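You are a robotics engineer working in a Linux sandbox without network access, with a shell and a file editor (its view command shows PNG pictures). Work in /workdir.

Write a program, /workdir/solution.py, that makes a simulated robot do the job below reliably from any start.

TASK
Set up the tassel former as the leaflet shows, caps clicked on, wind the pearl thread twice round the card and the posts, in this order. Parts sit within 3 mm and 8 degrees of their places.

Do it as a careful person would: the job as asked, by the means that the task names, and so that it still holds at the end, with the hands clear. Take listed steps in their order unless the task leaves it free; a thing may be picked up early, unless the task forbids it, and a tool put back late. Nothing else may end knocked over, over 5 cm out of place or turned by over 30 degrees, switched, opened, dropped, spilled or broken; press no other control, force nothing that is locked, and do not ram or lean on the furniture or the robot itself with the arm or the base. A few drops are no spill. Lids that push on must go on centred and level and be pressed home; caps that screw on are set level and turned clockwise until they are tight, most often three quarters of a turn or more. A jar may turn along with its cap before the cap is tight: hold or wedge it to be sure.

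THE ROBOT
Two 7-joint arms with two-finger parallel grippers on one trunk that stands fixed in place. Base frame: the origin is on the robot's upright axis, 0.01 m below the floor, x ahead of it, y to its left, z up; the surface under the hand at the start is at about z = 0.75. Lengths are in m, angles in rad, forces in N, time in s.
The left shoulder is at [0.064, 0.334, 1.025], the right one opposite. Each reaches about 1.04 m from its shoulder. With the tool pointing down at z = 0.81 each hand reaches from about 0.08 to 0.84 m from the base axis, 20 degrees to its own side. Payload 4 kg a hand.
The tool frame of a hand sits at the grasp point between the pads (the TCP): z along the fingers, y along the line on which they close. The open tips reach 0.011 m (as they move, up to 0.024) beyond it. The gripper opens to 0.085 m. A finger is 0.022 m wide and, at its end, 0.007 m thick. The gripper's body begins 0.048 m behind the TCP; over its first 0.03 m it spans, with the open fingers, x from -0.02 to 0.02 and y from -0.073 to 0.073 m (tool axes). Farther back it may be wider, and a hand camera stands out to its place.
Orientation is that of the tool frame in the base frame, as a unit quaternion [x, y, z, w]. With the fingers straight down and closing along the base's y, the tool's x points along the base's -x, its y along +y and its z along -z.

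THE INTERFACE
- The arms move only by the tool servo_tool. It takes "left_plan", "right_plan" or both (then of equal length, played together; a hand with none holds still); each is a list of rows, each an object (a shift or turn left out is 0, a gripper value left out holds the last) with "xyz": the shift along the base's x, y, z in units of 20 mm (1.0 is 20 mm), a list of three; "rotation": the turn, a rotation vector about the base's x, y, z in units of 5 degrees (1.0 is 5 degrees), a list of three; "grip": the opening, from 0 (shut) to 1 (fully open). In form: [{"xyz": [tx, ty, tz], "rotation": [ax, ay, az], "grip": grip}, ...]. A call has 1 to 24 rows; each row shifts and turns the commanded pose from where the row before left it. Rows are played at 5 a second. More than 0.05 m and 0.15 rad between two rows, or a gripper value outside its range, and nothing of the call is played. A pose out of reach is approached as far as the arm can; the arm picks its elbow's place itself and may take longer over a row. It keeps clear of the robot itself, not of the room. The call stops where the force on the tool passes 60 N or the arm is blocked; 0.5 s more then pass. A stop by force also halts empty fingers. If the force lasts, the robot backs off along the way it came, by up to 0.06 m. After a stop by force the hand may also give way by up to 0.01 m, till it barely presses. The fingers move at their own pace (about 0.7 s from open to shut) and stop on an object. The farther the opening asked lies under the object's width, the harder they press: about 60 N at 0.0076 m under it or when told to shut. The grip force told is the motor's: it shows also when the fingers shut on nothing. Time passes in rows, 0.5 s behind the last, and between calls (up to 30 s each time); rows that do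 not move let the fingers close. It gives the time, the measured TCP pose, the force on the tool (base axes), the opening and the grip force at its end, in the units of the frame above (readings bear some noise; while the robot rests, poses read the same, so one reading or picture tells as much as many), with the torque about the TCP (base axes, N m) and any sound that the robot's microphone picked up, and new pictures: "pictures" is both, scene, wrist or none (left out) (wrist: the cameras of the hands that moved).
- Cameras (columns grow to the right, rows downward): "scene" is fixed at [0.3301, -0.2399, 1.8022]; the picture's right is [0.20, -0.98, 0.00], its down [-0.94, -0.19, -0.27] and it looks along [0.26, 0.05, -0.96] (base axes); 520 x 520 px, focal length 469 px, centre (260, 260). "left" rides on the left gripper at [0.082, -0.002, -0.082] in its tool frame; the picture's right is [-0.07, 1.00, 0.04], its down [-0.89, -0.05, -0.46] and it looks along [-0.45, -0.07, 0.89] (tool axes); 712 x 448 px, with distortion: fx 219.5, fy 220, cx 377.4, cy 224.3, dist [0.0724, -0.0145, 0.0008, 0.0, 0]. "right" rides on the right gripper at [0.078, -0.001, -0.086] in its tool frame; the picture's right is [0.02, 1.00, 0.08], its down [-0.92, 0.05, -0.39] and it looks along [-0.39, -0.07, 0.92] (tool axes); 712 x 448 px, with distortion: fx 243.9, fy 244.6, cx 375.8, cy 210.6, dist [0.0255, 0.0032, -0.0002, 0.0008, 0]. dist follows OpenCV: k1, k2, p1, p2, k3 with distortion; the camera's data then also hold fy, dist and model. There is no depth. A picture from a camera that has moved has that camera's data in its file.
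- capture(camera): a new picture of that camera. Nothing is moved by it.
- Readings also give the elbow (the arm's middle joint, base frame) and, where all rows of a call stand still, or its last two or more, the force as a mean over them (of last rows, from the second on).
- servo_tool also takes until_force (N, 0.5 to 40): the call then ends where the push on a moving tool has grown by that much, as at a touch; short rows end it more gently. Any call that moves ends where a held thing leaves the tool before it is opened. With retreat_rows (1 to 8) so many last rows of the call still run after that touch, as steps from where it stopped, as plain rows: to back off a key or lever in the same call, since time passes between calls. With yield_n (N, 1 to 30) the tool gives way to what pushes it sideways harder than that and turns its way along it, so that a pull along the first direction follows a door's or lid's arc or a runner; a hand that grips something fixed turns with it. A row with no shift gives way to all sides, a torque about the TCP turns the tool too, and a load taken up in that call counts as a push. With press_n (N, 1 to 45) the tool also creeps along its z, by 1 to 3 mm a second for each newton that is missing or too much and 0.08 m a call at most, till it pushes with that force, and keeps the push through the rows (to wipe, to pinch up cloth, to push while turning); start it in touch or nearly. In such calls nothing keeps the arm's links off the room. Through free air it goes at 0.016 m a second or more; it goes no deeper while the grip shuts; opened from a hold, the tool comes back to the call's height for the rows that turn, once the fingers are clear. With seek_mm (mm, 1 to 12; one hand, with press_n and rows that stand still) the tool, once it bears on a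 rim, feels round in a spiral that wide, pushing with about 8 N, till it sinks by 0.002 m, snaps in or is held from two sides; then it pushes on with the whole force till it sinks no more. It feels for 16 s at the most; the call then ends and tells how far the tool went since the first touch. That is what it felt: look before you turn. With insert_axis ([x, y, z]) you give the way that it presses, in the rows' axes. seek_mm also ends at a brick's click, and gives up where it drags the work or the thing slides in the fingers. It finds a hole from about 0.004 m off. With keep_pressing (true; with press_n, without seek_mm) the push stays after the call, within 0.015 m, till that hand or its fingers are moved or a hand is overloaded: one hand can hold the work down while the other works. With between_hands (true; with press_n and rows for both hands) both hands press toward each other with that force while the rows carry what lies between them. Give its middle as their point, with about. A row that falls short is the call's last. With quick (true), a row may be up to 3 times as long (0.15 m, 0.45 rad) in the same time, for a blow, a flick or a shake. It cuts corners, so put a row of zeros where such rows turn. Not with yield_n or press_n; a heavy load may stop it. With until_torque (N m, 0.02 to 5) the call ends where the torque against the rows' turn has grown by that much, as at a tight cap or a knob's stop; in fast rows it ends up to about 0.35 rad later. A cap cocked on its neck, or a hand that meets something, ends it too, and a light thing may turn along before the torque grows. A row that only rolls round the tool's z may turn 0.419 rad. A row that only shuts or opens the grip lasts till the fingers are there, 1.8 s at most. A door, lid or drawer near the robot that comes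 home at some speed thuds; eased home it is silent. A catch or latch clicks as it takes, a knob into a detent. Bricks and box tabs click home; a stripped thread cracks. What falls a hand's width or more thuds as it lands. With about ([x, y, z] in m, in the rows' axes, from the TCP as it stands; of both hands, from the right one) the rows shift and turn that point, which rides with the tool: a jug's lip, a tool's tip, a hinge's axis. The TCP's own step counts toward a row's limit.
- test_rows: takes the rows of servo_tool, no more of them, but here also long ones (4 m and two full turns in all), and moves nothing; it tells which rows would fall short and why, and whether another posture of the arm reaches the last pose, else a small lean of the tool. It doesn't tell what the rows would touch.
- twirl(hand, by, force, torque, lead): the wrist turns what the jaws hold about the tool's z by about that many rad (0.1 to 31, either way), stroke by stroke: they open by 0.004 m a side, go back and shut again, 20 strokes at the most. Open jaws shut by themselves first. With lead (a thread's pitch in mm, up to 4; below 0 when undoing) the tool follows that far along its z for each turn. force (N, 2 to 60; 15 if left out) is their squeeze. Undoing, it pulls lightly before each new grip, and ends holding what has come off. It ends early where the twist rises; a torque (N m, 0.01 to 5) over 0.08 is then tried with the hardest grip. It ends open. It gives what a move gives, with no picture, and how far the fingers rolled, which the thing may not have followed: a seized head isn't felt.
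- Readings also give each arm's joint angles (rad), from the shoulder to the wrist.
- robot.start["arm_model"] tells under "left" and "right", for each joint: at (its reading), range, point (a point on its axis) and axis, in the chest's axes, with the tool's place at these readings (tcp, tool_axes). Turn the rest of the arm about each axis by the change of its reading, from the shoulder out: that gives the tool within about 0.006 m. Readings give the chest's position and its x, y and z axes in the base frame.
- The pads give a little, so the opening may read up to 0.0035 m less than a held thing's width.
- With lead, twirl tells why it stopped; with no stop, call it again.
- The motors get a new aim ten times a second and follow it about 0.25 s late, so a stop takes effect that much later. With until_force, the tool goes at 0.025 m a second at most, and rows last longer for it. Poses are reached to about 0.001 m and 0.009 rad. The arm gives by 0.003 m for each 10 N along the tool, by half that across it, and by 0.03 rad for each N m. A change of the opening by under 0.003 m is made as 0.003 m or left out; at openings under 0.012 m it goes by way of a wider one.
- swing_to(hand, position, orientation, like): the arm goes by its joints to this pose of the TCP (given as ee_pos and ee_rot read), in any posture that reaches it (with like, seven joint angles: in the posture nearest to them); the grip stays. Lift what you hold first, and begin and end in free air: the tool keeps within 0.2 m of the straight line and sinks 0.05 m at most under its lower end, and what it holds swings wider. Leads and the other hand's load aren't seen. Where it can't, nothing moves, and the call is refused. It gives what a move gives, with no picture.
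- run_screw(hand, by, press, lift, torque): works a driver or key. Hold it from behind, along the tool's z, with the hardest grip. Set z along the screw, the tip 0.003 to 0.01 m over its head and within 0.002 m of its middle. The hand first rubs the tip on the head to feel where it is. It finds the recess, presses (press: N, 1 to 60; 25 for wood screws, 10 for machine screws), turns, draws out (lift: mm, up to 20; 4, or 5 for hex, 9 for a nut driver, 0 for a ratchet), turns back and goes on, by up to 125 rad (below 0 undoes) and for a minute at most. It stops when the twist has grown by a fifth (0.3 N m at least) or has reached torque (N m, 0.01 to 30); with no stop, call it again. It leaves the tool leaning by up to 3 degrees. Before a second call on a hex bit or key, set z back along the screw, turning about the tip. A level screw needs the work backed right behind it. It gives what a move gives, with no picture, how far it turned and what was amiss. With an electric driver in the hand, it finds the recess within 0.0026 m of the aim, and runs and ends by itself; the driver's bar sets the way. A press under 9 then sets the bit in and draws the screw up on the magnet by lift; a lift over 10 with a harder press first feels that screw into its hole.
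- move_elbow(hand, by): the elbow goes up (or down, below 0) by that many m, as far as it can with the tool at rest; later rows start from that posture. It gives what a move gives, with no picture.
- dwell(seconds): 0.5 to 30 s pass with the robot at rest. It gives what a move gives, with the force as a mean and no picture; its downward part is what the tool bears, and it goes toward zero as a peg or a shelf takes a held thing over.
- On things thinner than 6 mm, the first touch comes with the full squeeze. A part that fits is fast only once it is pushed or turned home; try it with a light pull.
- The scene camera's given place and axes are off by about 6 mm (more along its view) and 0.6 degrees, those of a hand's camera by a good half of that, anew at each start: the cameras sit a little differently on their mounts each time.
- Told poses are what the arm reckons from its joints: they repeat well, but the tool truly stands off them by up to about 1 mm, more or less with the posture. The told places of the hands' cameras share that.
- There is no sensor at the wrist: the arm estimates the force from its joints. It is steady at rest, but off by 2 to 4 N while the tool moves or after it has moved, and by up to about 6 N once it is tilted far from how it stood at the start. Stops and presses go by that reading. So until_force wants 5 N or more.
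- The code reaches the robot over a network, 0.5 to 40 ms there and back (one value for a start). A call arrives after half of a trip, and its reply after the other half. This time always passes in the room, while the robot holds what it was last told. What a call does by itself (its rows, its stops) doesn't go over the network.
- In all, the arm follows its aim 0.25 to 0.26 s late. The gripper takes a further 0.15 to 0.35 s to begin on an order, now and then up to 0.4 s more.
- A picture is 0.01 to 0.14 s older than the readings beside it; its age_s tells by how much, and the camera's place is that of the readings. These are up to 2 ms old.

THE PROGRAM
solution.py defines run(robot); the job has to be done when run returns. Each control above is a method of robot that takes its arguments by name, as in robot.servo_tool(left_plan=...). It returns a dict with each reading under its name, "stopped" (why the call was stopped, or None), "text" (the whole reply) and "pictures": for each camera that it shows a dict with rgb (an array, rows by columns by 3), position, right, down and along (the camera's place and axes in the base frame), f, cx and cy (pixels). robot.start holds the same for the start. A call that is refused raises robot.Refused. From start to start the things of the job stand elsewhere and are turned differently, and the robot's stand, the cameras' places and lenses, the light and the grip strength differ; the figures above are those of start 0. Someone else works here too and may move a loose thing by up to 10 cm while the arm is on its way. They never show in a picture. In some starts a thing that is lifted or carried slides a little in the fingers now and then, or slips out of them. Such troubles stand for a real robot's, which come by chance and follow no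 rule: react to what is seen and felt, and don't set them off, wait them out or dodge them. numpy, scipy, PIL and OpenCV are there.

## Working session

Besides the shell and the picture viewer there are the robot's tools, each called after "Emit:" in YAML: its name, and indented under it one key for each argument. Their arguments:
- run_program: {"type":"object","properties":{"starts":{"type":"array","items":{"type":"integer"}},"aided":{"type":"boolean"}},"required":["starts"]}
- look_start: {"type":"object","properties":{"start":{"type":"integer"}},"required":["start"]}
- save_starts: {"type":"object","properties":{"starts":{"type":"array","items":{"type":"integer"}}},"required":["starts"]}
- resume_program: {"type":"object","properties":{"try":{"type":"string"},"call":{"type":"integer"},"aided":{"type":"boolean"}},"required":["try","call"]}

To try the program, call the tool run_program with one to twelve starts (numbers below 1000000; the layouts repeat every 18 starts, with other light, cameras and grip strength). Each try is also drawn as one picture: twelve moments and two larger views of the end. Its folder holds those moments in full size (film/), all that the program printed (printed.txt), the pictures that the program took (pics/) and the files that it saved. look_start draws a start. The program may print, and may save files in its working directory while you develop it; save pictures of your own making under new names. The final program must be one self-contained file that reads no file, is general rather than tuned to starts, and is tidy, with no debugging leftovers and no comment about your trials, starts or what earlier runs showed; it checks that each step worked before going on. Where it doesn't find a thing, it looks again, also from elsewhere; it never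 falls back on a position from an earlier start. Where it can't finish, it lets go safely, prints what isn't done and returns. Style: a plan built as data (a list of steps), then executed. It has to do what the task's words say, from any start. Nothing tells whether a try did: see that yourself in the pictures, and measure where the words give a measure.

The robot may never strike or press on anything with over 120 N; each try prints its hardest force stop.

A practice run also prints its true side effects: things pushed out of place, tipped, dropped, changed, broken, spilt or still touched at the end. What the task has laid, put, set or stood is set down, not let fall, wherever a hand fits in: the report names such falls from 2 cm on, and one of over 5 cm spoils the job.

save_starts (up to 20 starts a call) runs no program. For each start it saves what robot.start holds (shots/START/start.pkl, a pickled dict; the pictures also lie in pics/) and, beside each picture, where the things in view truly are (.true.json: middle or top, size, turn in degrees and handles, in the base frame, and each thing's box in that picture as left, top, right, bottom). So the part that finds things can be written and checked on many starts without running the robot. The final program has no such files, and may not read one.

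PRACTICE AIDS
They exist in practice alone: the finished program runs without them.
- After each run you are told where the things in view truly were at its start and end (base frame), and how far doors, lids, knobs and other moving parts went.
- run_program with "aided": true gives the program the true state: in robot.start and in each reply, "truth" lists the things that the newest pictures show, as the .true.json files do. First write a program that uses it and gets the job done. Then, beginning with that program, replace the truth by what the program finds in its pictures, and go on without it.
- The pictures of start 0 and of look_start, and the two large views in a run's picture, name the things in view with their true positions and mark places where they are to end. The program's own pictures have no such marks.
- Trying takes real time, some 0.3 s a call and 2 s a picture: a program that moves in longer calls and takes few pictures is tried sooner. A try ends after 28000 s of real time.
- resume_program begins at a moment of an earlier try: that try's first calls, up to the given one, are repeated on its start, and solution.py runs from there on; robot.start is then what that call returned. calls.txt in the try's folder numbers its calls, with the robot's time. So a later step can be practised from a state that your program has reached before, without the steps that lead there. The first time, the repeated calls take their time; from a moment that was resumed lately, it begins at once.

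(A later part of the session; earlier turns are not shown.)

```bash
cd /workdir && cat src/b_view.py
```

```text
# ---------------------------------------------------------------- pictures

# From log RGB to brightness, red over green and green over blue.
TONE = np.array([[1 / 3, 1, 0], [1 / 3, -1, 1], [1 / 3, 0, -1]], np.float32)
CONTRAST = np.array([1, 2, 2], np.float32)
BLACK = 6.0


def sample(image, pixels, method=cv2.INTER_LINEAR):
    """The image's values at an array of (column, row) positions."""
    flat = pixels.reshape(-1, 2).astype(np.float32)
    grid = np.resize(flat, (len(flat) // 512 + 1, 512, 2))
    values = cv2.remap(image, grid, None, method, borderMode=cv2.BORDER_REPLICATE)
    return values.reshape((-1,) + image.shape[2:])[:len(flat)].reshape(pixels.shape[:-1] + image.shape[2:])


class Camera:
    """A camera's lens, and what has been learned of its mounting error and its colours."""

    WIDEST = 1.7

    def __init__(self, picture):
        self.focal = np.array([picture["f"], picture.get("fy", picture["f"])], float)
        self.centre = np.array([picture["cx"], picture["cy"]], float)
        self.dist = np.array(picture.get("dist", np.zeros(5)), float)
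        self.size = np.array(picture["rgb"].shape[1::-1])
        self.mount = np.eye(4)
        tone = (np.log(picture["rgb"] + BLACK) @ TONE).reshape(-1, 3)
        low, high = np.percentile(tone[:, 0], [55, 80])
        self.white = np.median(tone[(tone[:, 0] >= low) & (tone[:, 0] <= high)], 0)
        self.felt = (0.4, -0.15)
        seen = (lattice(range(self.size[1]), range(self.size[0]))[:, ::-1] - self.centre) / self.focal
        ideal = seen.copy()
        for _ in range(12):
            ideal = np.clip(ideal + 0.7 * (seen - self.bend(ideal)), -2.5, 2.5)
        self.rays = np.c_[ideal, np.ones(len(ideal))].reshape(self.size[1], self.size[0], 3).astype(np.float32)

    def bend(self, ideal):
        k1, k2, p1, p2, k3 = self.dist
        x, y = ideal[..., 0], ideal[..., 1]
        r = np.minimum(x * x + y * y, self.WIDEST ** 2)
        grow = 1 + r * (k1 + r * (k2 + r * k3)) + 2 * (p1 * y + p2 * x)
        return np.stack([x * grow + p2 * r, y * grow + p1 * r], -1)

    def project(self, points):
        """Pixels of points in the camera's frame, and whether they lie in the picture."""
        ideal = np.clip(points[..., :2] / np.maximum(points[..., 2:], 0.005), -4, 4)
        pixels = self.bend(ideal) * self.focal + self.centre
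        inside = ((pixels > 3) & (pixels < self.size - 4)).all(-1)
        return pixels, inside & (points[..., 2] > 0.02) & (norm(ideal, axis=-1) < self.WIDEST)


class View:
    """One picture, with the robot's parts that may show in it."""

    def __init__(self, camera, picture, robot_boxes=(), tool=None, gap=None):
        self.camera, self.robot_boxes, self.tool, self.gap = camera, list(robot_boxes), tool, gap
        axes = np.array([picture["right"], picture["down"], picture["along"]], float).T
        self.told = frame(picture["position"], Rotation.from_matrix(axes).as_matrix())
        self.rgb = cv2.GaussianBlur(picture["rgb"].astype(np.float32), (0, 0), 0.6) + BLACK
        self.tone = np.log(self.rgb) @ TONE
        self.depth, self.match = self.cover([]), np.zeros(self.rgb.shape[:2], np.float32)

    @property
    def pose(self):
        return self.told @ self.camera.mount

    def cover(self, boxes, margin=0.0004):
        """The depth of the nearest of these boxes at every second pixel (inf where there is none)."""
        rays = self.camera.rays[::2, ::2]
        depth = np.full(rays.shape[:2], np.inf, np.float32)
        for pose, half in boxes:
            local = inv(self.pose) @ pose
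            corners = carry(local, CORNERS * (half + margin))
            origin = -local[:3, 3] @ local[:3, :3]
            if corners[:, 2].max() < 0.02 or (np.abs(origin) < half + margin).all():
                continue
            pixels = self.camera.project(corners)[0] / 2
            slack = 3 + 0.1 * np.ptp(pixels) if corners[:, 2].min() > 0.02 else 1000
            (u0, v0), (u1, v1) = np.maximum([pixels.min(0) - slack, pixels.max(0) + slack], 0).astype(int)
            window = depth[v0:v1, u0:u1]
            window[:] = np.minimum(window, entry(origin, rays[v0:v1, u0:u1] @ local[:3, :3], half + margin))
        return depth

    def likeness(self, colour):
        """How much each pixel looks like the colour, from -1 to 1."""
        bright, red, warm = np.moveaxis(self.tone - self.camera.white, -1, 0)
        felt_red, felt_warm = self.camera.felt
        tests = {
            "felt": lambda: [(-bright - 0.55) / 0.15, (np.abs(red) - 0.08) / 0.05],
            "wood": lambda: [(warm - felt_warm - 0.17) / 0.09, (red + 0.3 * warm - 0.13) / 0.06,
                             (felt_red + 0.4 - red) / 0.1],
            "red": lambda: [(red - felt_red - 0.33) / 0.15],
            "green": lambda: [(-red - 0.12) / 0.08],
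            "teal": lambda: [(-red - warm - 0.45) / 0.12, (-red - 0.2) / 0.1],
        }[colour]()
        return np.clip(np.min(tests, 0), -1, 1).astype(np.float32)

    def expect(self, colour, blockers=(), lookalikes=()):
        """Get ready to look for a thing of this colour among other things that are known."""
        self.depth = self.cover(self.robot_boxes + list(blockers))
        if colour:
            self.match = self.likeness(colour)
            taken = np.isfinite(self.cover(lookalikes, 0.0015)).repeat(2, 0).repeat(2, 1)
            self.match[taken[:self.match.shape[0], :self.match.shape[1]] & (self.match > 0)] = 0

    def sight(self, points):
        """Pixels of points in the camera's frame, and whether they can be seen."""
        pixels, inside = self.camera.project(points)
        return pixels, inside & (points[..., 2] < sample(self.depth, pixels / 2, cv2.INTER_NEAREST) + 0.003)

    def read(self, image, points):
        """An image's values at points in the room, and whether the points can be seen."""
        pixels, seen = self.sight(carry(inv(self.pose), points))
        return sample(image, pixels), seen

    def ground(self, pixels, height):
        """Where the pixels' rays meet a level plane."""
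        rays = sample(self.camera.rays, np.asarray(pixels)) @ self.pose[:3, :3].T
        return self.pose[:3, 3] + rays * (height - self.pose[2, 3]) / np.minimum(rays[..., 2:], -1e-3)


def unhidden(shape, eyes, points):
    """Which of a shape's points its own boxes leave in sight, for each place of the eye."""
    free = np.ones((len(eyes), len(points)), bool)
    for local, half in shape.boxes if len(shape.boxes) > 2 else ():
        free &= entry((eyes - local[:3, 3])[:, None], points - eyes[:, None], half - 0.0002) > 1
    return free


def outline(view, shape, poses):
    """The shape's edge pieces in the picture, for a stack of poses in the camera's frame.

    Gives their ends in pixels, their normals, and their lengths as seen (0 where hidden).
    """
    eyes, middles = inv(poses)[:, :3, 3], shape.ends.mean(1)
    facing = (np.einsum("nsk,sfk->nsf", eyes[:, None] - middles, shape.faces) > 0).sum(-1)
    points = carry(poses, shape.ends.reshape(-1, 3)).reshape(len(poses), -1, 2, 3)
    pixels, seen = view.sight(points)
    seen = seen.all(-1) & np.where(shape.smooth, facing == 1, facing > 0) & unhidden(shape, eyes, middles)
    along = pixels[:, :, 1] - pixels[:, :, 0]
    length = norm(along, axis=-1) * seen * np.where(facing == 1, 1, 0.5)
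    return pixels, unit(along)[..., ::-1] * [1, -1], length


def find_edges(view, shape, pose, reach):
    """Match the shape's edge pieces to the colour edges within some pixels of them."""
    pixels, normals, length = (part[0] for part in outline(view, shape, pose[None]))
    use = length > 0.8
    pixels, normals, length = pixels[use], normals[use], length[use]
    offsets = span(reach + 1.5, 0.5)
    along = pixels[:, :1] + np.linspace(0.12, 0.88, 7)[:, None] * (pixels[:, 1:] - pixels[:, :1])
    profile = sample(view.rgb, along[:, None] + offsets[:, None, None] * normals[:, None, None]).mean(2)
    change, level = profile[:, 2:] - profile[:, :-2], profile[:, 1:-1]
    slope = norm(change / level.mean(1, keepdims=True) @ TONE * CONTRAST, axis=-1)
    strength = norm(change / level @ TONE * CONTRAST, axis=-1)[:, 1:-1]
    before, at, after = slope[:, :-2], slope[:, 1:-1], slope[:, 2:]
    peak = (at > before) & (at >= after)
    where = offsets[2:-2] + 0.25 * (after - before) / np.maximum(2 * at - before - after, 1e-6) * peak
    merit = peak * strength / (strength + 0.25) * np.exp(-0.5 * (where / (0.8 * reach)) ** 2)
    best = np.arange(len(merit)), merit.argmax(1)
    weight = peak[best] * strength[best] ** 2 / (strength[best] ** 2 + 0.1 ** 2) * np.minimum(length / 8, 1)
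    points = shape.ends.mean(1)[use]
    target = (view.camera.project(carry(pose, points))[0] * normals).sum(1) + where[best]
    return points, normals, target, weight


def settle(layout, spread, reaches=(4, 3, 2, 1.5)):
    """Adjust unknowns until the models' edges lie on those in the pictures.

    layout(unknowns) lists (view, shape, pose in the camera's frame); spread is how far
    each unknown may be expected to lie from 0.
    """
    spread = np.array(spread, float)
    x = np.zeros(len(spread))
    for reach in reaches:
        matches = [find_edges(*sighting, reach) for sighting in layout(x * spread)]
        trust = np.concatenate([match[3] for match in matches])

        def misses(trial):
            return np.concatenate([
                (view.camera.project(carry(pose, points))[0] * normals).sum(1) - target
                for (view, _, pose), (points, normals, target, _) in zip(layout(trial * spread), matches)])

        miss = misses(x)
        slopes = np.stack([(misses(x + 0.01 * e) - miss) / 0.01 for e in np.eye(len(x))], 1)
        step = np.zeros(len(x))
        for _ in range(6):
            weight = trust / (1 + ((miss + slopes @ step) / (0.35 * reach)) ** 2) / 0.5 ** 2
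            step = -np.linalg.solve(slopes.T * weight @ slopes + np.eye(len(x)), slopes.T * weight @ miss + x)
        x += step
    return x * spread


def support(views, shape, poses):
    """How well the pictures bear out each pose of the shape: about 1 when fully, 0 or less when not."""
    total, weights = np.zeros(len(poses)), np.full(len(poses), 0.2)
    for view in views:
        local = inv(view.pose) @ poses
        if not view.camera.project(local[:, :3, 3])[1].any():
            continue
        eyes = inv(local)[:, :3, 3]
        area = np.maximum(np.einsum("nsk,sk->ns", unit(eyes[:, None] - shape.skin), shape.area), 0)
        area *= unhidden(shape, eyes, shape.skin + 0.0005 * unit(shape.area))
        pixels, seen = view.sight(carry(local, shape.skin))
        share = area * seen / area.sum(1, keepdims=True)
        shown = share.sum(1)
        evidence = 0.35 * (share * sample(view.match, pixels)).sum(1)
        pixels, normals, length = outline(view, shape, local)
        use = length > 0
        along = pixels[use][:, :1] + np.array([[0.2], [0.5], [0.8]]) * np.diff(pixels[use], axis=1)
        across = normals[use][:, None]
        step = norm((sample(view.tone, along + across) - sample(view.tone, along - across)).mean(1) * CONTRAST, axis=1)
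        border = (sample(view.match, along + 2 * across) - sample(view.match, along - 2 * across)).mean(1)
        merit = np.zeros(length.shape)
        merit[use] = step / (step + 0.3) + 0.3 * np.abs(border) - 0.35
        evidence += shown * (merit * length).sum(1) / (length.sum(1) + 1)
        for points, face in shape.hollows:
            pixels, seen = view.sight(carry(local, points))
            bright = sample(view.tone, pixels)[..., 0]
            facing = np.clip(unit(eyes - points[0]) @ face / 0.2 - 1, 0, 1) * seen.all(1)
            darkness = np.clip(bright[:, 1:].min(1) - bright[:, 0] - 0.1, -0.15, 0.3)
            evidence += facing * darkness / np.sqrt(len(shape.hollows))
        sharpness = min(1.0, view.camera.focal[0] * MM / norm(eyes, axis=1).mean() / 1.5)
        worth = sharpness * np.sqrt(np.minimum(4 * area.sum(1) / norm(shape.area, axis=1).sum(), 1))
        total += worth * evidence
        weights += worth * np.sqrt(shown)
    return total / weights


def climb(views, shape, poses, spread, axes=np.eye(3)):
    """Search round the best of the poses, ever more narrowly, for what the pictures bear out best."""
    chance = np.random.default_rng(0)
    steps = np.zeros((len(poses), 6))
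    for width, keep in ((1, 10), (0.7, 8), (0.4, 5), (0.2, 3), (0, 1)):
        merit = support(views, shape, nudged(poses, steps, axes)) - 0.003 * ((steps / spread) ** 2).sum(1)
        best = np.argsort(-merit)[:keep]
        parents = np.resize(best, 150)
        poses, steps = poses[parents], steps[parents]
        steps[len(best):] += chance.normal(size=(150 - len(best), 6)) * spread * width
    return nudged(poses[0], steps[0], axes)


def refine(views, shape, pose, spread, axes=np.eye(3), reaches=(3, 2, 1.5)):
    def layout(steps):
        return [(view, shape, inv(view.pose) @ nudged(pose, steps, axes)) for view in views]
    return nudged(pose, settle(layout, spread, reaches), axes)


def find_rectangle(view, middle, reach, half, yaws, scales, cell):
    """The level rectangle near middle that best covers the colour looked for: (merit, pose, scale)."""
    ticks, best = span(reach + max(half), cell), (-np.inf, None, None)
    plane = lattice(ticks, ticks, [0])
    for yaw in yaws:
        base = frame(middle) @ turn(Z, yaw)
        match, seen = view.read(view.match, carry(base, plane))
        plan = (match * seen).reshape(len(ticks), -1)
        for scale in scales:
            size = 2 * np.round(np.array(half) * scale / cell - 0.5).astype(int) + 1
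            inner = ndimage.uniform_filter(plan, size) * size.prod()
            band = ndimage.uniform_filter(plan, size + 8) * (size + 8).prod() - inner
            merit = (inner / size.prod() - band / ((size + 8).prod() - size.prod())).ravel() / 2
            merit[np.abs(plane).max(1) > reach] = -1
            if merit.max() > best[0]:
                best = merit.max(), base @ frame(plane[merit.argmax()]), scale
    return best
```

```bash
cd /workdir && cat src/c_bench.py
```

```text
# ---------------------------------------------------------------- what is on the table

def spread(x, y, z, about_x, about_y, about_z):
    return np.array([x * MM, y * MM, z * MM, about_x * DEG, about_y * DEG, about_z * DEG])


# The ways in which each kind of part can lie, each with the turn after which it looks the same.
POSTURES = {
    "post": [(np.eye(4), 180), (turn(Y, 90), 360), (turn(X, 90), 360)],
    "collar": [(np.eye(4), 180), (turn(Y, 90), 180), (turn(X, 90), 180)],
    "card": [(np.eye(4), 180), (turn(Y, 90), 180)],
    "cap": [(np.eye(4), 1), (turn(Y, 90), 360), (turn(Y, 125), 360), (turn(Y, 155), 360), (turn(Y, 180), 1)],
    "bead": [(turn(Y, 90), 180)],
    "reel": [(np.eye(4), 1)],
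}
FOUND, SURE = 0.35, 0.6


class Part:
    def __init__(self, kind, shape, pose, merit=0):
        self.kind, self.shape, self.pose, self.merit = kind, shape, pose, merit
        self.seat, self.misses = None, 0

    @property
    def place(self):
        return self.pose[:3, 3]

    @property
    def boxes(self):
        return self.shape.placed(self.pose)


class Bench:
    """The board, the stand and the parts, as far as they have been seen."""

    def __init__(self, board, stand, scale):
        self.board, self.stand, self.parts, self.leaflet = board, stand, [], []
        self.resize(scale)

    def resize(self, scale):
        self.scale, self.k, self.shapes = scale, scale * MM, make_shapes(scale)

    @classmethod
    def discover(cls, view):
        """A first idea of the board and the stand from one picture, or None."""
        view.expect("felt")
        middle = view.ground(view.camera.centre, WORK_HEIGHT)
        merit, board, scale = find_rectangle(view, middle, 0.35, (0.116, 0.236), span(30, 1.5),
                                             np.arange(0.87, 1.1, 0.02), 0.004)
        if merit < 0.65:
            return None
        view.expect("green")
        merit, stand, _ = find_rectangle(view, board[:3, 3] + 0.012 * Z, 0.12, (0.05, 0.07), span(88, 2),
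                                         [scale], 0.002)
        return cls(board, frame(-0.012 * Z) @ stand, scale) if merit > 0.55 else None

    def calibrate(self, views, finger_views, known):
        """Learn the camera's mounting error and colours; unless they are known, also board and stand."""
        camera, pad = views[0].camera, pad_shape()
        doubt = np.r_[spread(4, 4, 4, 0.4, 0.4, 0.4),
                      np.array([0.01, 0.01, 0.015, 0.03, 0.01, 0.01, 0.03, 0.04]) * (1e-3 if known else 1)]

        def state(x):
            return (nudged(camera.mount, x[:6]), nudged(self.board, [*x[6:9], 0, 0, x[9]]),
                    nudged(self.stand, [*x[10:12], x[8], 0, 0, x[12]]))

        def layout(x):
            mount, board, stand = state(x)
            size = np.diag([1 + x[13]] * 3 + [1])
            things = [(view, self.shapes[name], pose @ size) for view in views
                      for name, pose in (("board", board), ("stand", stand))]
            things += [(view, pad, view.tool @ np.diag([1, side, 1, 1]) @ frame([0, view.gap / 2, tip_reach(view.gap)]))
                       for view in with_fingers for side in (-1, 1)]
            return [(view, shape, inv(view.told @ mount) @ pose) for view, shape, pose in things]

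        for with_fingers, reaches in (([], (20, 14, 10, 7)), ([], (7, 5, 3, 2)), (finger_views, (8, 5, 3, 2, 1.5))):
            for view in views:
                view.expect(None)
            x = settle(layout, doubt, reaches)
            camera.mount, self.board, self.stand = state(x)
            self.resize(self.scale * (1 + x[13]))

        def tone_at(points):
            tones = [view.read(view.tone, carry(self.board, points * self.k)) for view in views]
            return np.median(np.concatenate([tone[seen] for tone, seen in tones]), 0)

        camera.white = tone_at(np.r_[lattice([-150, -180], span(250, 25), [-10]),
                                     lattice(span(100, 25), [-290, -265, 265], [-10])])
        camera.felt = (tone_at(lattice(span(100, 20), [-100, 110, 140, 170, 200], [0])) - camera.white)[1:]

    @property
    def table(self):
        return self.board[2, 3] - 10 * self.k

    def on_board(self, middle, half):
        return self.board @ frame(np.array(middle) * self.k), np.array(half) * self.k

    def holders(self):
        return self.shapes["board"].placed(self.board)[1:]

    def find_leaflet(self, views):
        shape = leaflet_shape()
        for view in views:
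            view.expect(shape.colour)
        poses = np.array([self.board @ frame([x, y, -10 * self.k]) @ turn(Z, yaw) @ turn(Y, -55)
                          for x, y, yaw in lattice(np.arange(0.11, 0.26, 0.007), span(0.12, 0.01), span(8, 4))])
        doubt = spread(5, 5, 0.5, 0.2, 0.2, 2)
        pose = climb(views, shape, poses, doubt)
        self.leaflet = shape.placed(refine(views, shape, pose, doubt))[:1]
        return support(views, shape, pose[None])[0]

    def solids(self, but=None):
        """Everything that stands on the table or on the board, as boxes."""
        parts = [box for part in self.parts if part is not but for box in part.boxes]
        return parts + self.holders() + self.shapes["stand"].placed(self.stand) + self.leaflet

    def obstacles(self, but=None):
        """The solids, and the part of the table right of the work, where other things lie."""
        return self.solids(but) + [self.on_board((0, -700, 70), (400, 270, 90))]

    def ground(self):
        return [self.on_board((0, 0, -30), (900, 1200, 20)), self.on_board((0, 0, -5), (120, 240, 5))]

    def put_stand(self, pose):
        """Take the stand, with what is mounted on it, to be at this pose."""
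        for part in self.parts:
            if part.seat is not None:
                part.pose = pose @ inv(self.stand) @ part.pose
        self.stand = pose

    def free_spots(self, part):
        """Level places with room around them, on the board and in front of it."""
        spots = carry(self.board, np.r_[lattice([-175, -215], span(200, 40), [-10]),
                                        lattice(span(60, 30), [140, 170], [0])] * self.k)
        spots = spots[spots[:, 1] < 0.05]
        room = clearance(np.array([frame(spot) for spot in spots]), [(np.eye(4), 0.02 * Z)], self.obstacles(part))
        return spots[room >= min(0.07, room.max())]

    def floor(self, points):
        """The height of the table, the board, a holder or the stand under each point."""
        height = np.full(points.shape[:-1], self.table)
        for pose, half in self.ground()[1:] + self.holders() + self.shapes["stand"].placed(self.stand):
            over = (np.abs((points - pose[:3, 3]) @ pose[:3, :2]) < half[:2]).all(-1)
            height[over] = pose[2, 3] + half[2]
        return height

    def rested(self, shape, poses):
        """The poses lowered onto what is under them, and tipped where the shape would tip."""
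        spots = carry(poses, shape.skin)
        arms = spots - poses[:, None, :3, 3]
        slopes = np.r_[[[0, 0]], [[s * np.cos(t), s * np.sin(t)] for s in (0.1, 0.2, 0.3, 0.42)
                                  for t in np.arange(12) * np.pi / 6]]
        needed = (self.floor(spots) - arms[..., 2])[..., None] - arms[..., :2] @ slopes.T
        heights = needed.max(1)
        best = (heights + 0.002 * norm(slopes, axis=1)).argmin(1)
        out = poses.copy()
        tips = Rotation.from_rotvec(np.c_[slopes[best, 1], -slopes[best, 0], 0 * best]).as_matrix()
        out[:, :3, :3], out[:, 2, 3] = tips @ poses[:, :3, :3], heights[np.arange(len(best)), best]
        return out

    def prepare(self, views, kind, but=None):
        """Make the pictures ready for a search for this kind of part."""
        colour = self.shapes[kind].colour
        alike = [box for part in self.parts if part is not but and part.shape.colour == colour for box in part.boxes]
        if colour == "wood":
            alike += self.holders() + self.shapes["stand"].placed(self.stand)[1:]
            alike += [self.on_board((side * 116, 0, -5), (3.7, 240, 5)) for side in (-1, 1)]
            alike += [self.on_board((0, side * 236, -5), (120, 3.7, 5)) for side in (-1, 1)]
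        elif colour == "green":
            alike += self.shapes["stand"].placed(self.stand)
        for view in views:
            view.expect(colour, self.solids(but), alike)

    def spots(self, views, shape, posture, middle, reach):
        """Places near middle where the pictures agree on the colour at the height of such a part."""
        cell = 0.003
        ticks = span(reach, cell)
        plane = lattice(ticks, ticks, [0]) + middle * [1, 1, 0]
        plane[:, 2] = np.minimum(self.floor(plane), self.board[2, 3] + 15 * self.k)
        size = np.ptp(carry(posture, shape.skin), axis=0)
        layers = []
        for level in (0.45, 0.8) if size[2] > 0.06 else (0.75,):
            readings = [view.read(view.match, plane + level * size[2] * Z) for view in views]
            count = sum(seen for _, seen in readings)
            layers.append((sum(match * seen for match, seen in readings) - 0.2) / (count + 0.5))
        plan = np.clip(np.min(layers, 0) + 0.3, 0, 1).reshape(len(ticks), -1) ** 2
        wide = ndimage.grey_opening(ndimage.grey_closing(plan, 4), int((min(size[:2]) + 0.03) / cell))
        plan = np.maximum(plan - ndimage.grey_dilation(wide, 7), 0)
        blobs = ndimage.gaussian_filter(plan, max(size[:2].mean() / 3, 0.006) / cell)
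        peaks = np.flatnonzero((blobs == ndimage.maximum_filter(blobs, 9)) & (blobs > 0.008))
        return plane[peaks[np.argsort(-blobs.ravel()[peaks])]]

    def guesses(self, shape, place, posture, reach, step):
        """Poses in which the shape could rest near this place, and how far off each may be."""
        lie, period = posture
        size, ticks = np.ptp(carry(lie, shape.skin), axis=0), span(reach, step)
        poses = np.array([frame(place + shift) @ turn(Z, yaw) @ lie for shift in lattice(ticks, ticks, [0])
                          for yaw in np.arange(0, period, 30 if size[:2].max() < 0.03 else 12)])
        if size[2] > 0.06:
            poses[:, 2, 3] = min(self.floor(place[None])[0], self.board[2, 3]) - shape.skin[:, 2].min()
            return poses, spread(2, 2, 0.7, 1.5, 1.5, 8)
        tipping = 0.2 / size.max()
        return self.rested(shape, poses), spread(2, 2, 1, tipping, tipping, 6)

    def fit(self, views, shape, place, postures):
        """How well the pictures bear out the shape near this place, and its best pose."""
        results = []
        for posture in postures:
            poses, doubt = self.guesses(shape, place, posture, 0.007, 0.0035)
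            pose = refine(views, shape, climb(views, shape, poses, doubt), doubt / 2)
            if posture[1] > 1:
                turned = nudged(pose, np.arange(0, posture[1], 15)[:, None] * spread(0, 0, 0, 0, 0, 1))
                pose = refine(views, shape, climb(views, shape, turned, doubt / 3), doubt / 2)
            results.append((support(views, shape, pose[None])[0], pose))
        self.last = [round(r[0], 2) for r in results]  #DEV
        return max(results, key=first)

    def search(self, views, kind, middle, reach, postures):
        """The part of this kind near middle that is not known yet and shows best, or None."""
        self.prepare(views, kind)
        shape = self.shapes[kind]
        rough = []
        for posture in postures:
            for spot in self.spots(views, shape, posture[0], middle, reach)[:12]:
                poses = self.guesses(shape, spot, posture, 0.004, 0.004)[0]
                merit = support(views, shape, poses)
                rough.append((merit.max(), poses[merit.argmax(), :3, 3], posture))
        rough.sort(key=first, reverse=True)
        results = [self.fit(views, shape, place, [posture]) for merit, place, posture in rough[:3]
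                   if merit > rough[0][0] - 0.2]
        merit, pose = max(results, key=first, default=(0, None))
        self.last = [round(r[0], 2) for r in results] + [round(r[0], 2) for r in rough]  #DEV
        return Part(kind, shape, pose, merit) if merit > FOUND else None
```

```bash
cd /workdir && cat src/d_arm.py src/e_plan.py
```

```text
# ---------------------------------------------------------------- the arms

WRIST_TO_TCP, UPPER_ARM, FOREARM = 0.3095, 0.421, 0.3144
ELBOW_OUT = 62
ELBOW_OUT_JOINTS = [-0.8, 0.85, -1.8, 1.9, 1.15, 1.4, -1.15]
FULLY_OPEN = 0.085


class Trouble(Exception):
    """Something did not go as planned; the step may be tried again."""


def attitude(heading, lean, roll=0):
    """Tool axes with the fingers leaning from straight down toward a heading, the camera on top."""
    angles = np.stack(np.broadcast_arrays(heading, roll, np.negative(lean)), -1)
    return Rotation.from_euler("ZXY", angles, degrees=True).as_matrix() * [1, -1, -1]


def raised(pose, height):
    return frame(height * Z) @ pose


class Arm:
    """One arm with its gripper and camera, and the part that it holds."""

    def __init__(self, robot, reading, name):
        self.robot, self.reading, self.name = robot, reading, name
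        self.side = 1 if name == "left" else -1
        self.shoulder = (np.array(reading["chest position"])
                         + np.array(reading["arm_model"][name]["point"][1]) @ reading["chest axes"])
        picture = reading["pictures"][name]
        self.camera, self.eye = Camera(picture), carry(inv(self.pose), picture["position"])
        self.other = self.part = self.hold = self.width = None

    def call(self, control, **arguments):
        try:
            reply = getattr(self.robot, control)(**arguments)
        except self.robot.Refused as refusal:
            raise Trouble(f"{control} was refused: {refusal}") from None
        self.reading.update(reply)
        return reply

    def read(self, what):
        return np.array(self.reading[f"{self.name}_{what}"], float)

    @property
    def pose(self):
        return frame(self.read("ee_pos"), Rotation.from_quat(self.read("ee_rot")).as_matrix())

    @property
    def gap(self):
        return float(self.read("finger_gap"))

    @property
    def holding(self):
        return self.part is not None and self.gap > max(0.4 * self.width, self.width - 0.0033)

    def boxes(self, gap=None):
        return gripper_boxes(self.gap if gap is None else gap, self.eye)

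    def placed(self, pose=None):
        return [((self.pose if pose is None else pose) @ local, half) for local, half in self.boxes()]

    def angles(self, poses):
        """Heading, lean and roll, with the heading in the range that this wrist can turn through."""
        euler = Rotation.from_matrix(poses[..., :3, :3] * [1, -1, -1]).as_euler("ZXY", degrees=True)
        middle = -70 * self.side
        return np.stack([wrap(euler[..., 0] - middle) + middle, -euler[..., 2], euler[..., 1]], -1)

    def elbow(self, wrist):
        """Where the elbow is when it stands out to the side."""
        reach = np.clip(norm(wrist - self.shoulder, axis=-1, keepdims=True), 0.2, 0.73)
        line = unit(wrist - self.shoulder)
        out = unit(np.cross(Z, line))
        along = (UPPER_ARM ** 2 - FOREARM ** 2 + reach ** 2) / (2 * reach)
        across = np.cross(line, out) * np.cos(ELBOW_OUT * DEG) + self.side * out * np.sin(ELBOW_OUT * DEG)
        return self.shoulder + along * line + np.sqrt(UPPER_ARM ** 2 - along ** 2) * across

    def strain(self, poses):
        """How awkward each tool pose is for this arm (inf: out of reach)."""
        wrist = poses[:, :3, 3] - WRIST_TO_TCP * poses[:, :3, 2]
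        elbow, reach = self.elbow(wrist), norm(wrist - self.shoulder, axis=1)
        forearm = unit(wrist - elbow)
        hinge = unit(np.cross(elbow - self.shoulder, forearm))
        local = np.stack([np.cross(hinge, forearm), hinge, forearm], 1) @ poses[:, :3, :3]
        bend = np.arccos(np.clip(local[:, 2, 2], -1, 1))
        twist = np.maximum(np.abs(np.arctan2(local[:, 1, 2], local[:, 0, 2])),
                           np.abs(np.arctan2(local[:, 2, 1], local[:, 2, 0])))
        heading = self.angles(poses)[:, 0] * -self.side
        under_shelf = (wrist[:, 2] < 1.28) | (wrist[:, 0] < 0.5)
        fine = ((reach > 0.28) & (reach < 0.724) & (bend > 0.25) & (bend < 1.95) & (twist < 2.8)
                & (np.abs(heading - 70) < 150) & under_shelf & (wrist[:, 0] > 0.2) & (wrist[:, 2] > 0.85))
        cost = (((heading - 30) / 130) ** 2 + np.maximum(reach - 0.67, 0) ** 2 / 0.06 ** 2
                + np.maximum(0.6 - bend, 0) * 2 + np.maximum(twist - 2.3, 0))
        return np.where(fine, cost, np.inf)

    def aimed(self, eye, heading, lean):
        """The tool pose that puts the camera at this place."""
        axes = attitude(heading, lean)
        return frame(eye - axes @ self.eye, axes)

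    def between(self, start, end, step):
        """Poses from start to end, close enough together to be rows."""
        a, b = self.angles(start), self.angles(end)
        count = int(max(norm(end[:3, 3] - start[:3, 3]) / step, norm(b - a) / 7)) + 1
        return [frame(place, attitude(*angles)) for place, angles in
                zip(np.linspace(start[:3, 3], end[:3, 3], count + 1)[1:], np.linspace(a, b, count + 1)[1:])]

    def move(self, legs, gap=None, **options):
        """Go through legs of (pose, step). Tells whether the tool touched something on the way."""
        poses = [self.pose]
        for pose, step in legs:
            poses += self.between(poses[-1], pose, step)
        grip = {} if gap is None else {"grip": gap / FULLY_OPEN}
        rows = [{"xyz": ((b[:3, 3] - a[:3, 3]) / 0.02).tolist(),
                 "rotation": (Rotation.from_matrix(b[:3, :3] @ a[:3, :3].T).as_rotvec() / DEG / 5).tolist(), **grip}
                for a, b in zip(poses, poses[1:])]
        for start in range(0, len(rows), 24):
            reply = self.call("servo_tool", **{f"{self.name}_plan": rows[start:start + 24]}, **options)
            if self.part is not None and not self.holding:
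                raise Trouble(f"the {self.part.kind} slipped out of the fingers")
            if reply["stopped"] and "until_force" in options:
                return True
            if reply["stopped"] or any("out of reach" in key for key in reply):
                raise Trouble(f"the {self.name} arm did not get where it should")
        return False

    def go(self, pose, step=0.02, **options):
        return self.move([(pose, step)], **options)

    def grip(self, gap):
        self.call("servo_tool", **{f"{self.name}_plan": [{"grip": float(np.clip(gap / FULLY_OPEN, 0, 1))}]})

    def swing(self, pose):
        self.call("swing_to", hand=self.name, position=pose[:3, 3].tolist(), like=ELBOW_OUT_JOINTS,
                  orientation=Rotation.from_matrix(pose[:3, :3]).as_quat().tolist())

    def mind_elbow(self):
        """Bring the elbow back out to the side when it has wandered."""
        by = self.elbow(carry(self.pose, -WRIST_TO_TCP * Z))[2] - self.read("elbow")[2]
        if abs(by) > 0.06:
            self.call("move_elbow", hand=self.name, by=float(by))

    def look(self):
        picture = self.call("capture", camera=self.name)["pictures"][self.name]
        return View(self.camera, picture, self.placed() + self.other.placed(), self.pose, self.gap)


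# ---------------------------------------------------------------- choosing a grasp

class Handling(NamedTuple):
    """How a kind of part is held and put in its place; lengths in mm."""
    widths: dict        # turn of the closing line from the part's y: (width, cost)
    grip_height: float  # of the gripped point, along the part's z
    offset: float       # how far that point may lie off the pads' middle line
    bite: tuple         # how far it lies inside the pads: at least, and at best
    lean: float         # of the fingers, at best
    seat: float = 0     # height of the part's middle over the stand's foot
    entry: float = 0    # height over the seat at which it meets what guides it
    hover: float = 0    # height over the seat at which it is lined up


def all_round(width):
    return {spin: (width, 0) for spin in range(0, 360, 15)}


HANDLING = {
    "post": Handling({0: (18, 0), 180: (18, 0), 90: (14, 0.8), 270: (14, 0.8)}, 39, 8, (2, 12), 30, 72, 20, 28),
    "collar": Handling({0: (37.2, 0), 180: (37.2, 0), 90: (33.2, 1), 270: (33.2, 1)}, 0, 4, (-2, 3), 33, 42, 92, 106),
    "card": Handling({90: (2, 0), 270: (2, 0)}, 31, 0, (4, 4), 22, 88, 80, 92),
    "cap": Handling(all_round(24), -2.5, 8, (2.4, 6), 18, 137, 9, 16),
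    "bead": Handling(all_round(18), 0, 7, (2.5, 5), 20),
}
ROUND = ("cap", "bead")
TWO_SIDED = ("collar", "card")


class Grasp(NamedTuple):
    cost: float
    arm: Arm
    pick: np.ndarray        # the tool pose that takes the part
    width: float
    opening: float
    spin: float             # turn of the closing line from the part's y
    end_lean: float         # the lean at which the part lies as wanted
    put: np.ndarray = None  # the tool pose that sets it down


def seat_pose(bench, kind, side):
    return bench.stand @ frame(np.array([0, side * SOCKET_Y, HANDLING[kind].seat]) * bench.k)


def take_pose(bench, part, axes, width, end_lean, drop):
    """The tool pose with these axes that holds the part deepest while the fingertips clear the
    surface, here and (but for the drop allowed) where it is set down; and that depth in mm."""
    handling = HANDLING[part.kind]
    point = carry(part.pose, handling.grip_height * bench.k * Z)
    bites = lattice(span(handling.offset, 1), [0], np.arange(handling.bite[0], handling.bite[1] + 0.1, 0.4))
    tips = (bites * [-1, 0, 1] * MM)[:, None] + lattice([-0.0105, 0.0105], span(width / 2 + 0.008, width / 2 + 0.008)[::2], [0])
    here = point + tips @ axes.T
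    spare = (4 if part.kind == "bead" else 1.2 + 2.5 * (part.misses % 2) * (part.kind == "collar")) * MM
    end_axes = attitude(0, end_lean)
    underside = ((carry(part.pose, part.shape.skin) - point) @ axes @ end_axes[2]).min()
    fine = ((here[..., 2] > bench.floor(here) + spare) & (tips @ end_axes[2] > underside - drop)).all(1)
    depth = np.minimum(bites[:, 2], 12 - np.abs(bites[:, 0]) * 1.15)
    best = np.where(fine, depth - 0.1 * np.abs(bites[:, 0]), -np.inf).argmax()
    if not fine[best] or depth[best] < handling.bite[0]:
        return None, 0
    return frame(point - axes @ (bites[best] * [1, 0, -1] * MM + tip_reach(width) * Z), axes), depth[best]


def crowding(bench, arm, poses, gap, but):
    """A cost for how near the gripper comes to other things (inf where it would touch them)."""
    room = clearance(poses, arm.boxes(gap), bench.obstacles(but))
    above = clearance(poses, arm.boxes(gap), bench.ground())
    return np.where((room > 0.0015) & (above > -0.0005), (0.003 / np.maximum(room, 0.001)) ** 1.5, np.inf)


def grasps(bench, arm, part, tilt, drop):
    """The best ways to take the part such that it can be set down with its axis at this tilt."""
    handling, axes, found = HANDLING[part.kind], part.pose[:3, :3], []
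    if part.kind == "bead":
        axes = turn(Z, bearing(axes[:, 2]))[:3, :3]
    elif part.kind == "cap":
        level = unit(np.cross(Z + 1e-4 * X, axes[:, 2]))
        axes = np.c_[np.cross(level, axes[:, 2]), level, axes[:, 2]]
    chance = np.random.default_rng(part.misses)
    for spin, (width, cost) in handling.widths.items():
        line, width = axes @ turn(Z, spin)[:3, 1], width * bench.k
        if abs(line[2]) > 0.55:
            continue
        cost += 2 * line[2] ** 2 + 2 * np.sin(spin * DEG) ** 2 * (part.kind == "bead")
        for lean in range(-25, 76, 5):
            tool = attitude(bearing(line) - 90, lean, np.arcsin(line[2]) / DEG)
            axis = axes[:, 2] @ tool
            upright = np.arctan2(axis[0], -axis[2]) / DEG
            end_lean = wrap(upright + tilt - 20, 180 if part.kind in TWO_SIDED else 360) + 20
            if not -50 < end_lean < 80:
                continue
            pick, depth = take_pose(bench, part, tool, width, end_lean, drop)
            if pick is not None:
                total = (cost + abs(end_lean - handling.lean) / 35 + ((lean - 25) / 60) ** 2
                         + (handling.bite[1] - depth) / (1 + np.ptp(handling.bite))
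                         + 0.3 * min(part.misses, 3) * chance.random())
                found += [Grasp(total + dearer, arm, pick, width, width + more, spin, end_lean)
                          for more, dearer in ((0.014, 0), (0.007, 0.5))]
    if not found:
        return []
    picks, openings = np.array([grasp.pick for grasp in found]), np.array([grasp.opening for grasp in found])
    costs = np.array([grasp.cost for grasp in found]) + arm.strain(picks) / 2 + arm.strain(raised(picks, 0.05)) / 2
    for opening in np.unique(openings[np.isfinite(costs)]):
        chosen = (openings == opening) & np.isfinite(costs)
        costs[chosen] += crowding(bench, arm, picks[chosen], opening, part)
    return [found[i]._replace(cost=costs[i]) for i in np.argsort(costs)[:24] if np.isfinite(costs[i])]


def with_put(bench, part, grasp, places, headings, hover):
    """The grasp with the best of the tool poses that bring the part's middle to one of the places."""
    held = carry(inv(grasp.pick), part.place)
    puts = np.array([frame(place - axes @ held, axes) for place in places
                     for axes in attitude(np.asarray(headings), grasp.end_lean)])
    costs = (grasp.arm.strain(puts) + grasp.arm.strain(raised(puts, hover))) / 2
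    costs += norm(puts[:, :3, 3] - part.place, axis=1)
    chosen = np.argsort(costs)[:30]
    costs = costs[chosen] + crowding(bench, grasp.arm, raised(puts[chosen], 0.002), grasp.width + 0.006, part)
    return grasp._replace(cost=grasp.cost + costs.min(), put=puts[chosen[costs.argmin()]])


def cheapest(options):
    best = min(options, key=first, default=None)
    return best if best is not None and np.isfinite(best.cost) else None


def plan_to_seat(bench, arms, part, side):
    """A grasp with which the part can go straight to its seat, or None."""
    seat, options = seat_pose(bench, part.kind, side), []
    for arm in arms:
        for grasp in grasps(bench, arm, part, 0, -0.0005):
            if part.kind == "post" or 0 <= grasp.end_lean <= 55:
                turns = np.arange(0, 360, 15) if part.kind in ROUND else np.array([0, 180]) + grasp.spin
                options.append(with_put(bench, part, grasp._replace(cost=grasp.cost + 0.25 * arm.side), [seat[:3, 3]],
                                        bearing(seat[:3, 0]) + turns, HANDLING[part.kind].hover * bench.k + 0.01))
    return cheapest(options)


def plan_to_spot(bench, arms, part, spots):
    """A grasp with which the part can be set down at one of the spots: upright, or else on its side."""
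    upside_down = part.kind == "cap" and part.pose[2, 2] < -0.2
    for tilts in ([0], [90, -90] * upside_down):
        options = []
        for arm, tilt in itertools.product(arms, tilts):
            for grasp in grasps(bench, arm, part, tilt, 0.002)[:12]:
                turned = attitude(0, grasp.end_lean) @ grasp.pick[:3, :3].T @ part.pose[:3, :3]
                height = -(part.shape.skin @ turned[2]).min()
                options.append(with_put(bench, part, grasp, spots + height * Z, np.arange(0, 360, 20), 0.05))
        if cheapest(options):
            return cheapest(options)
    return None
```

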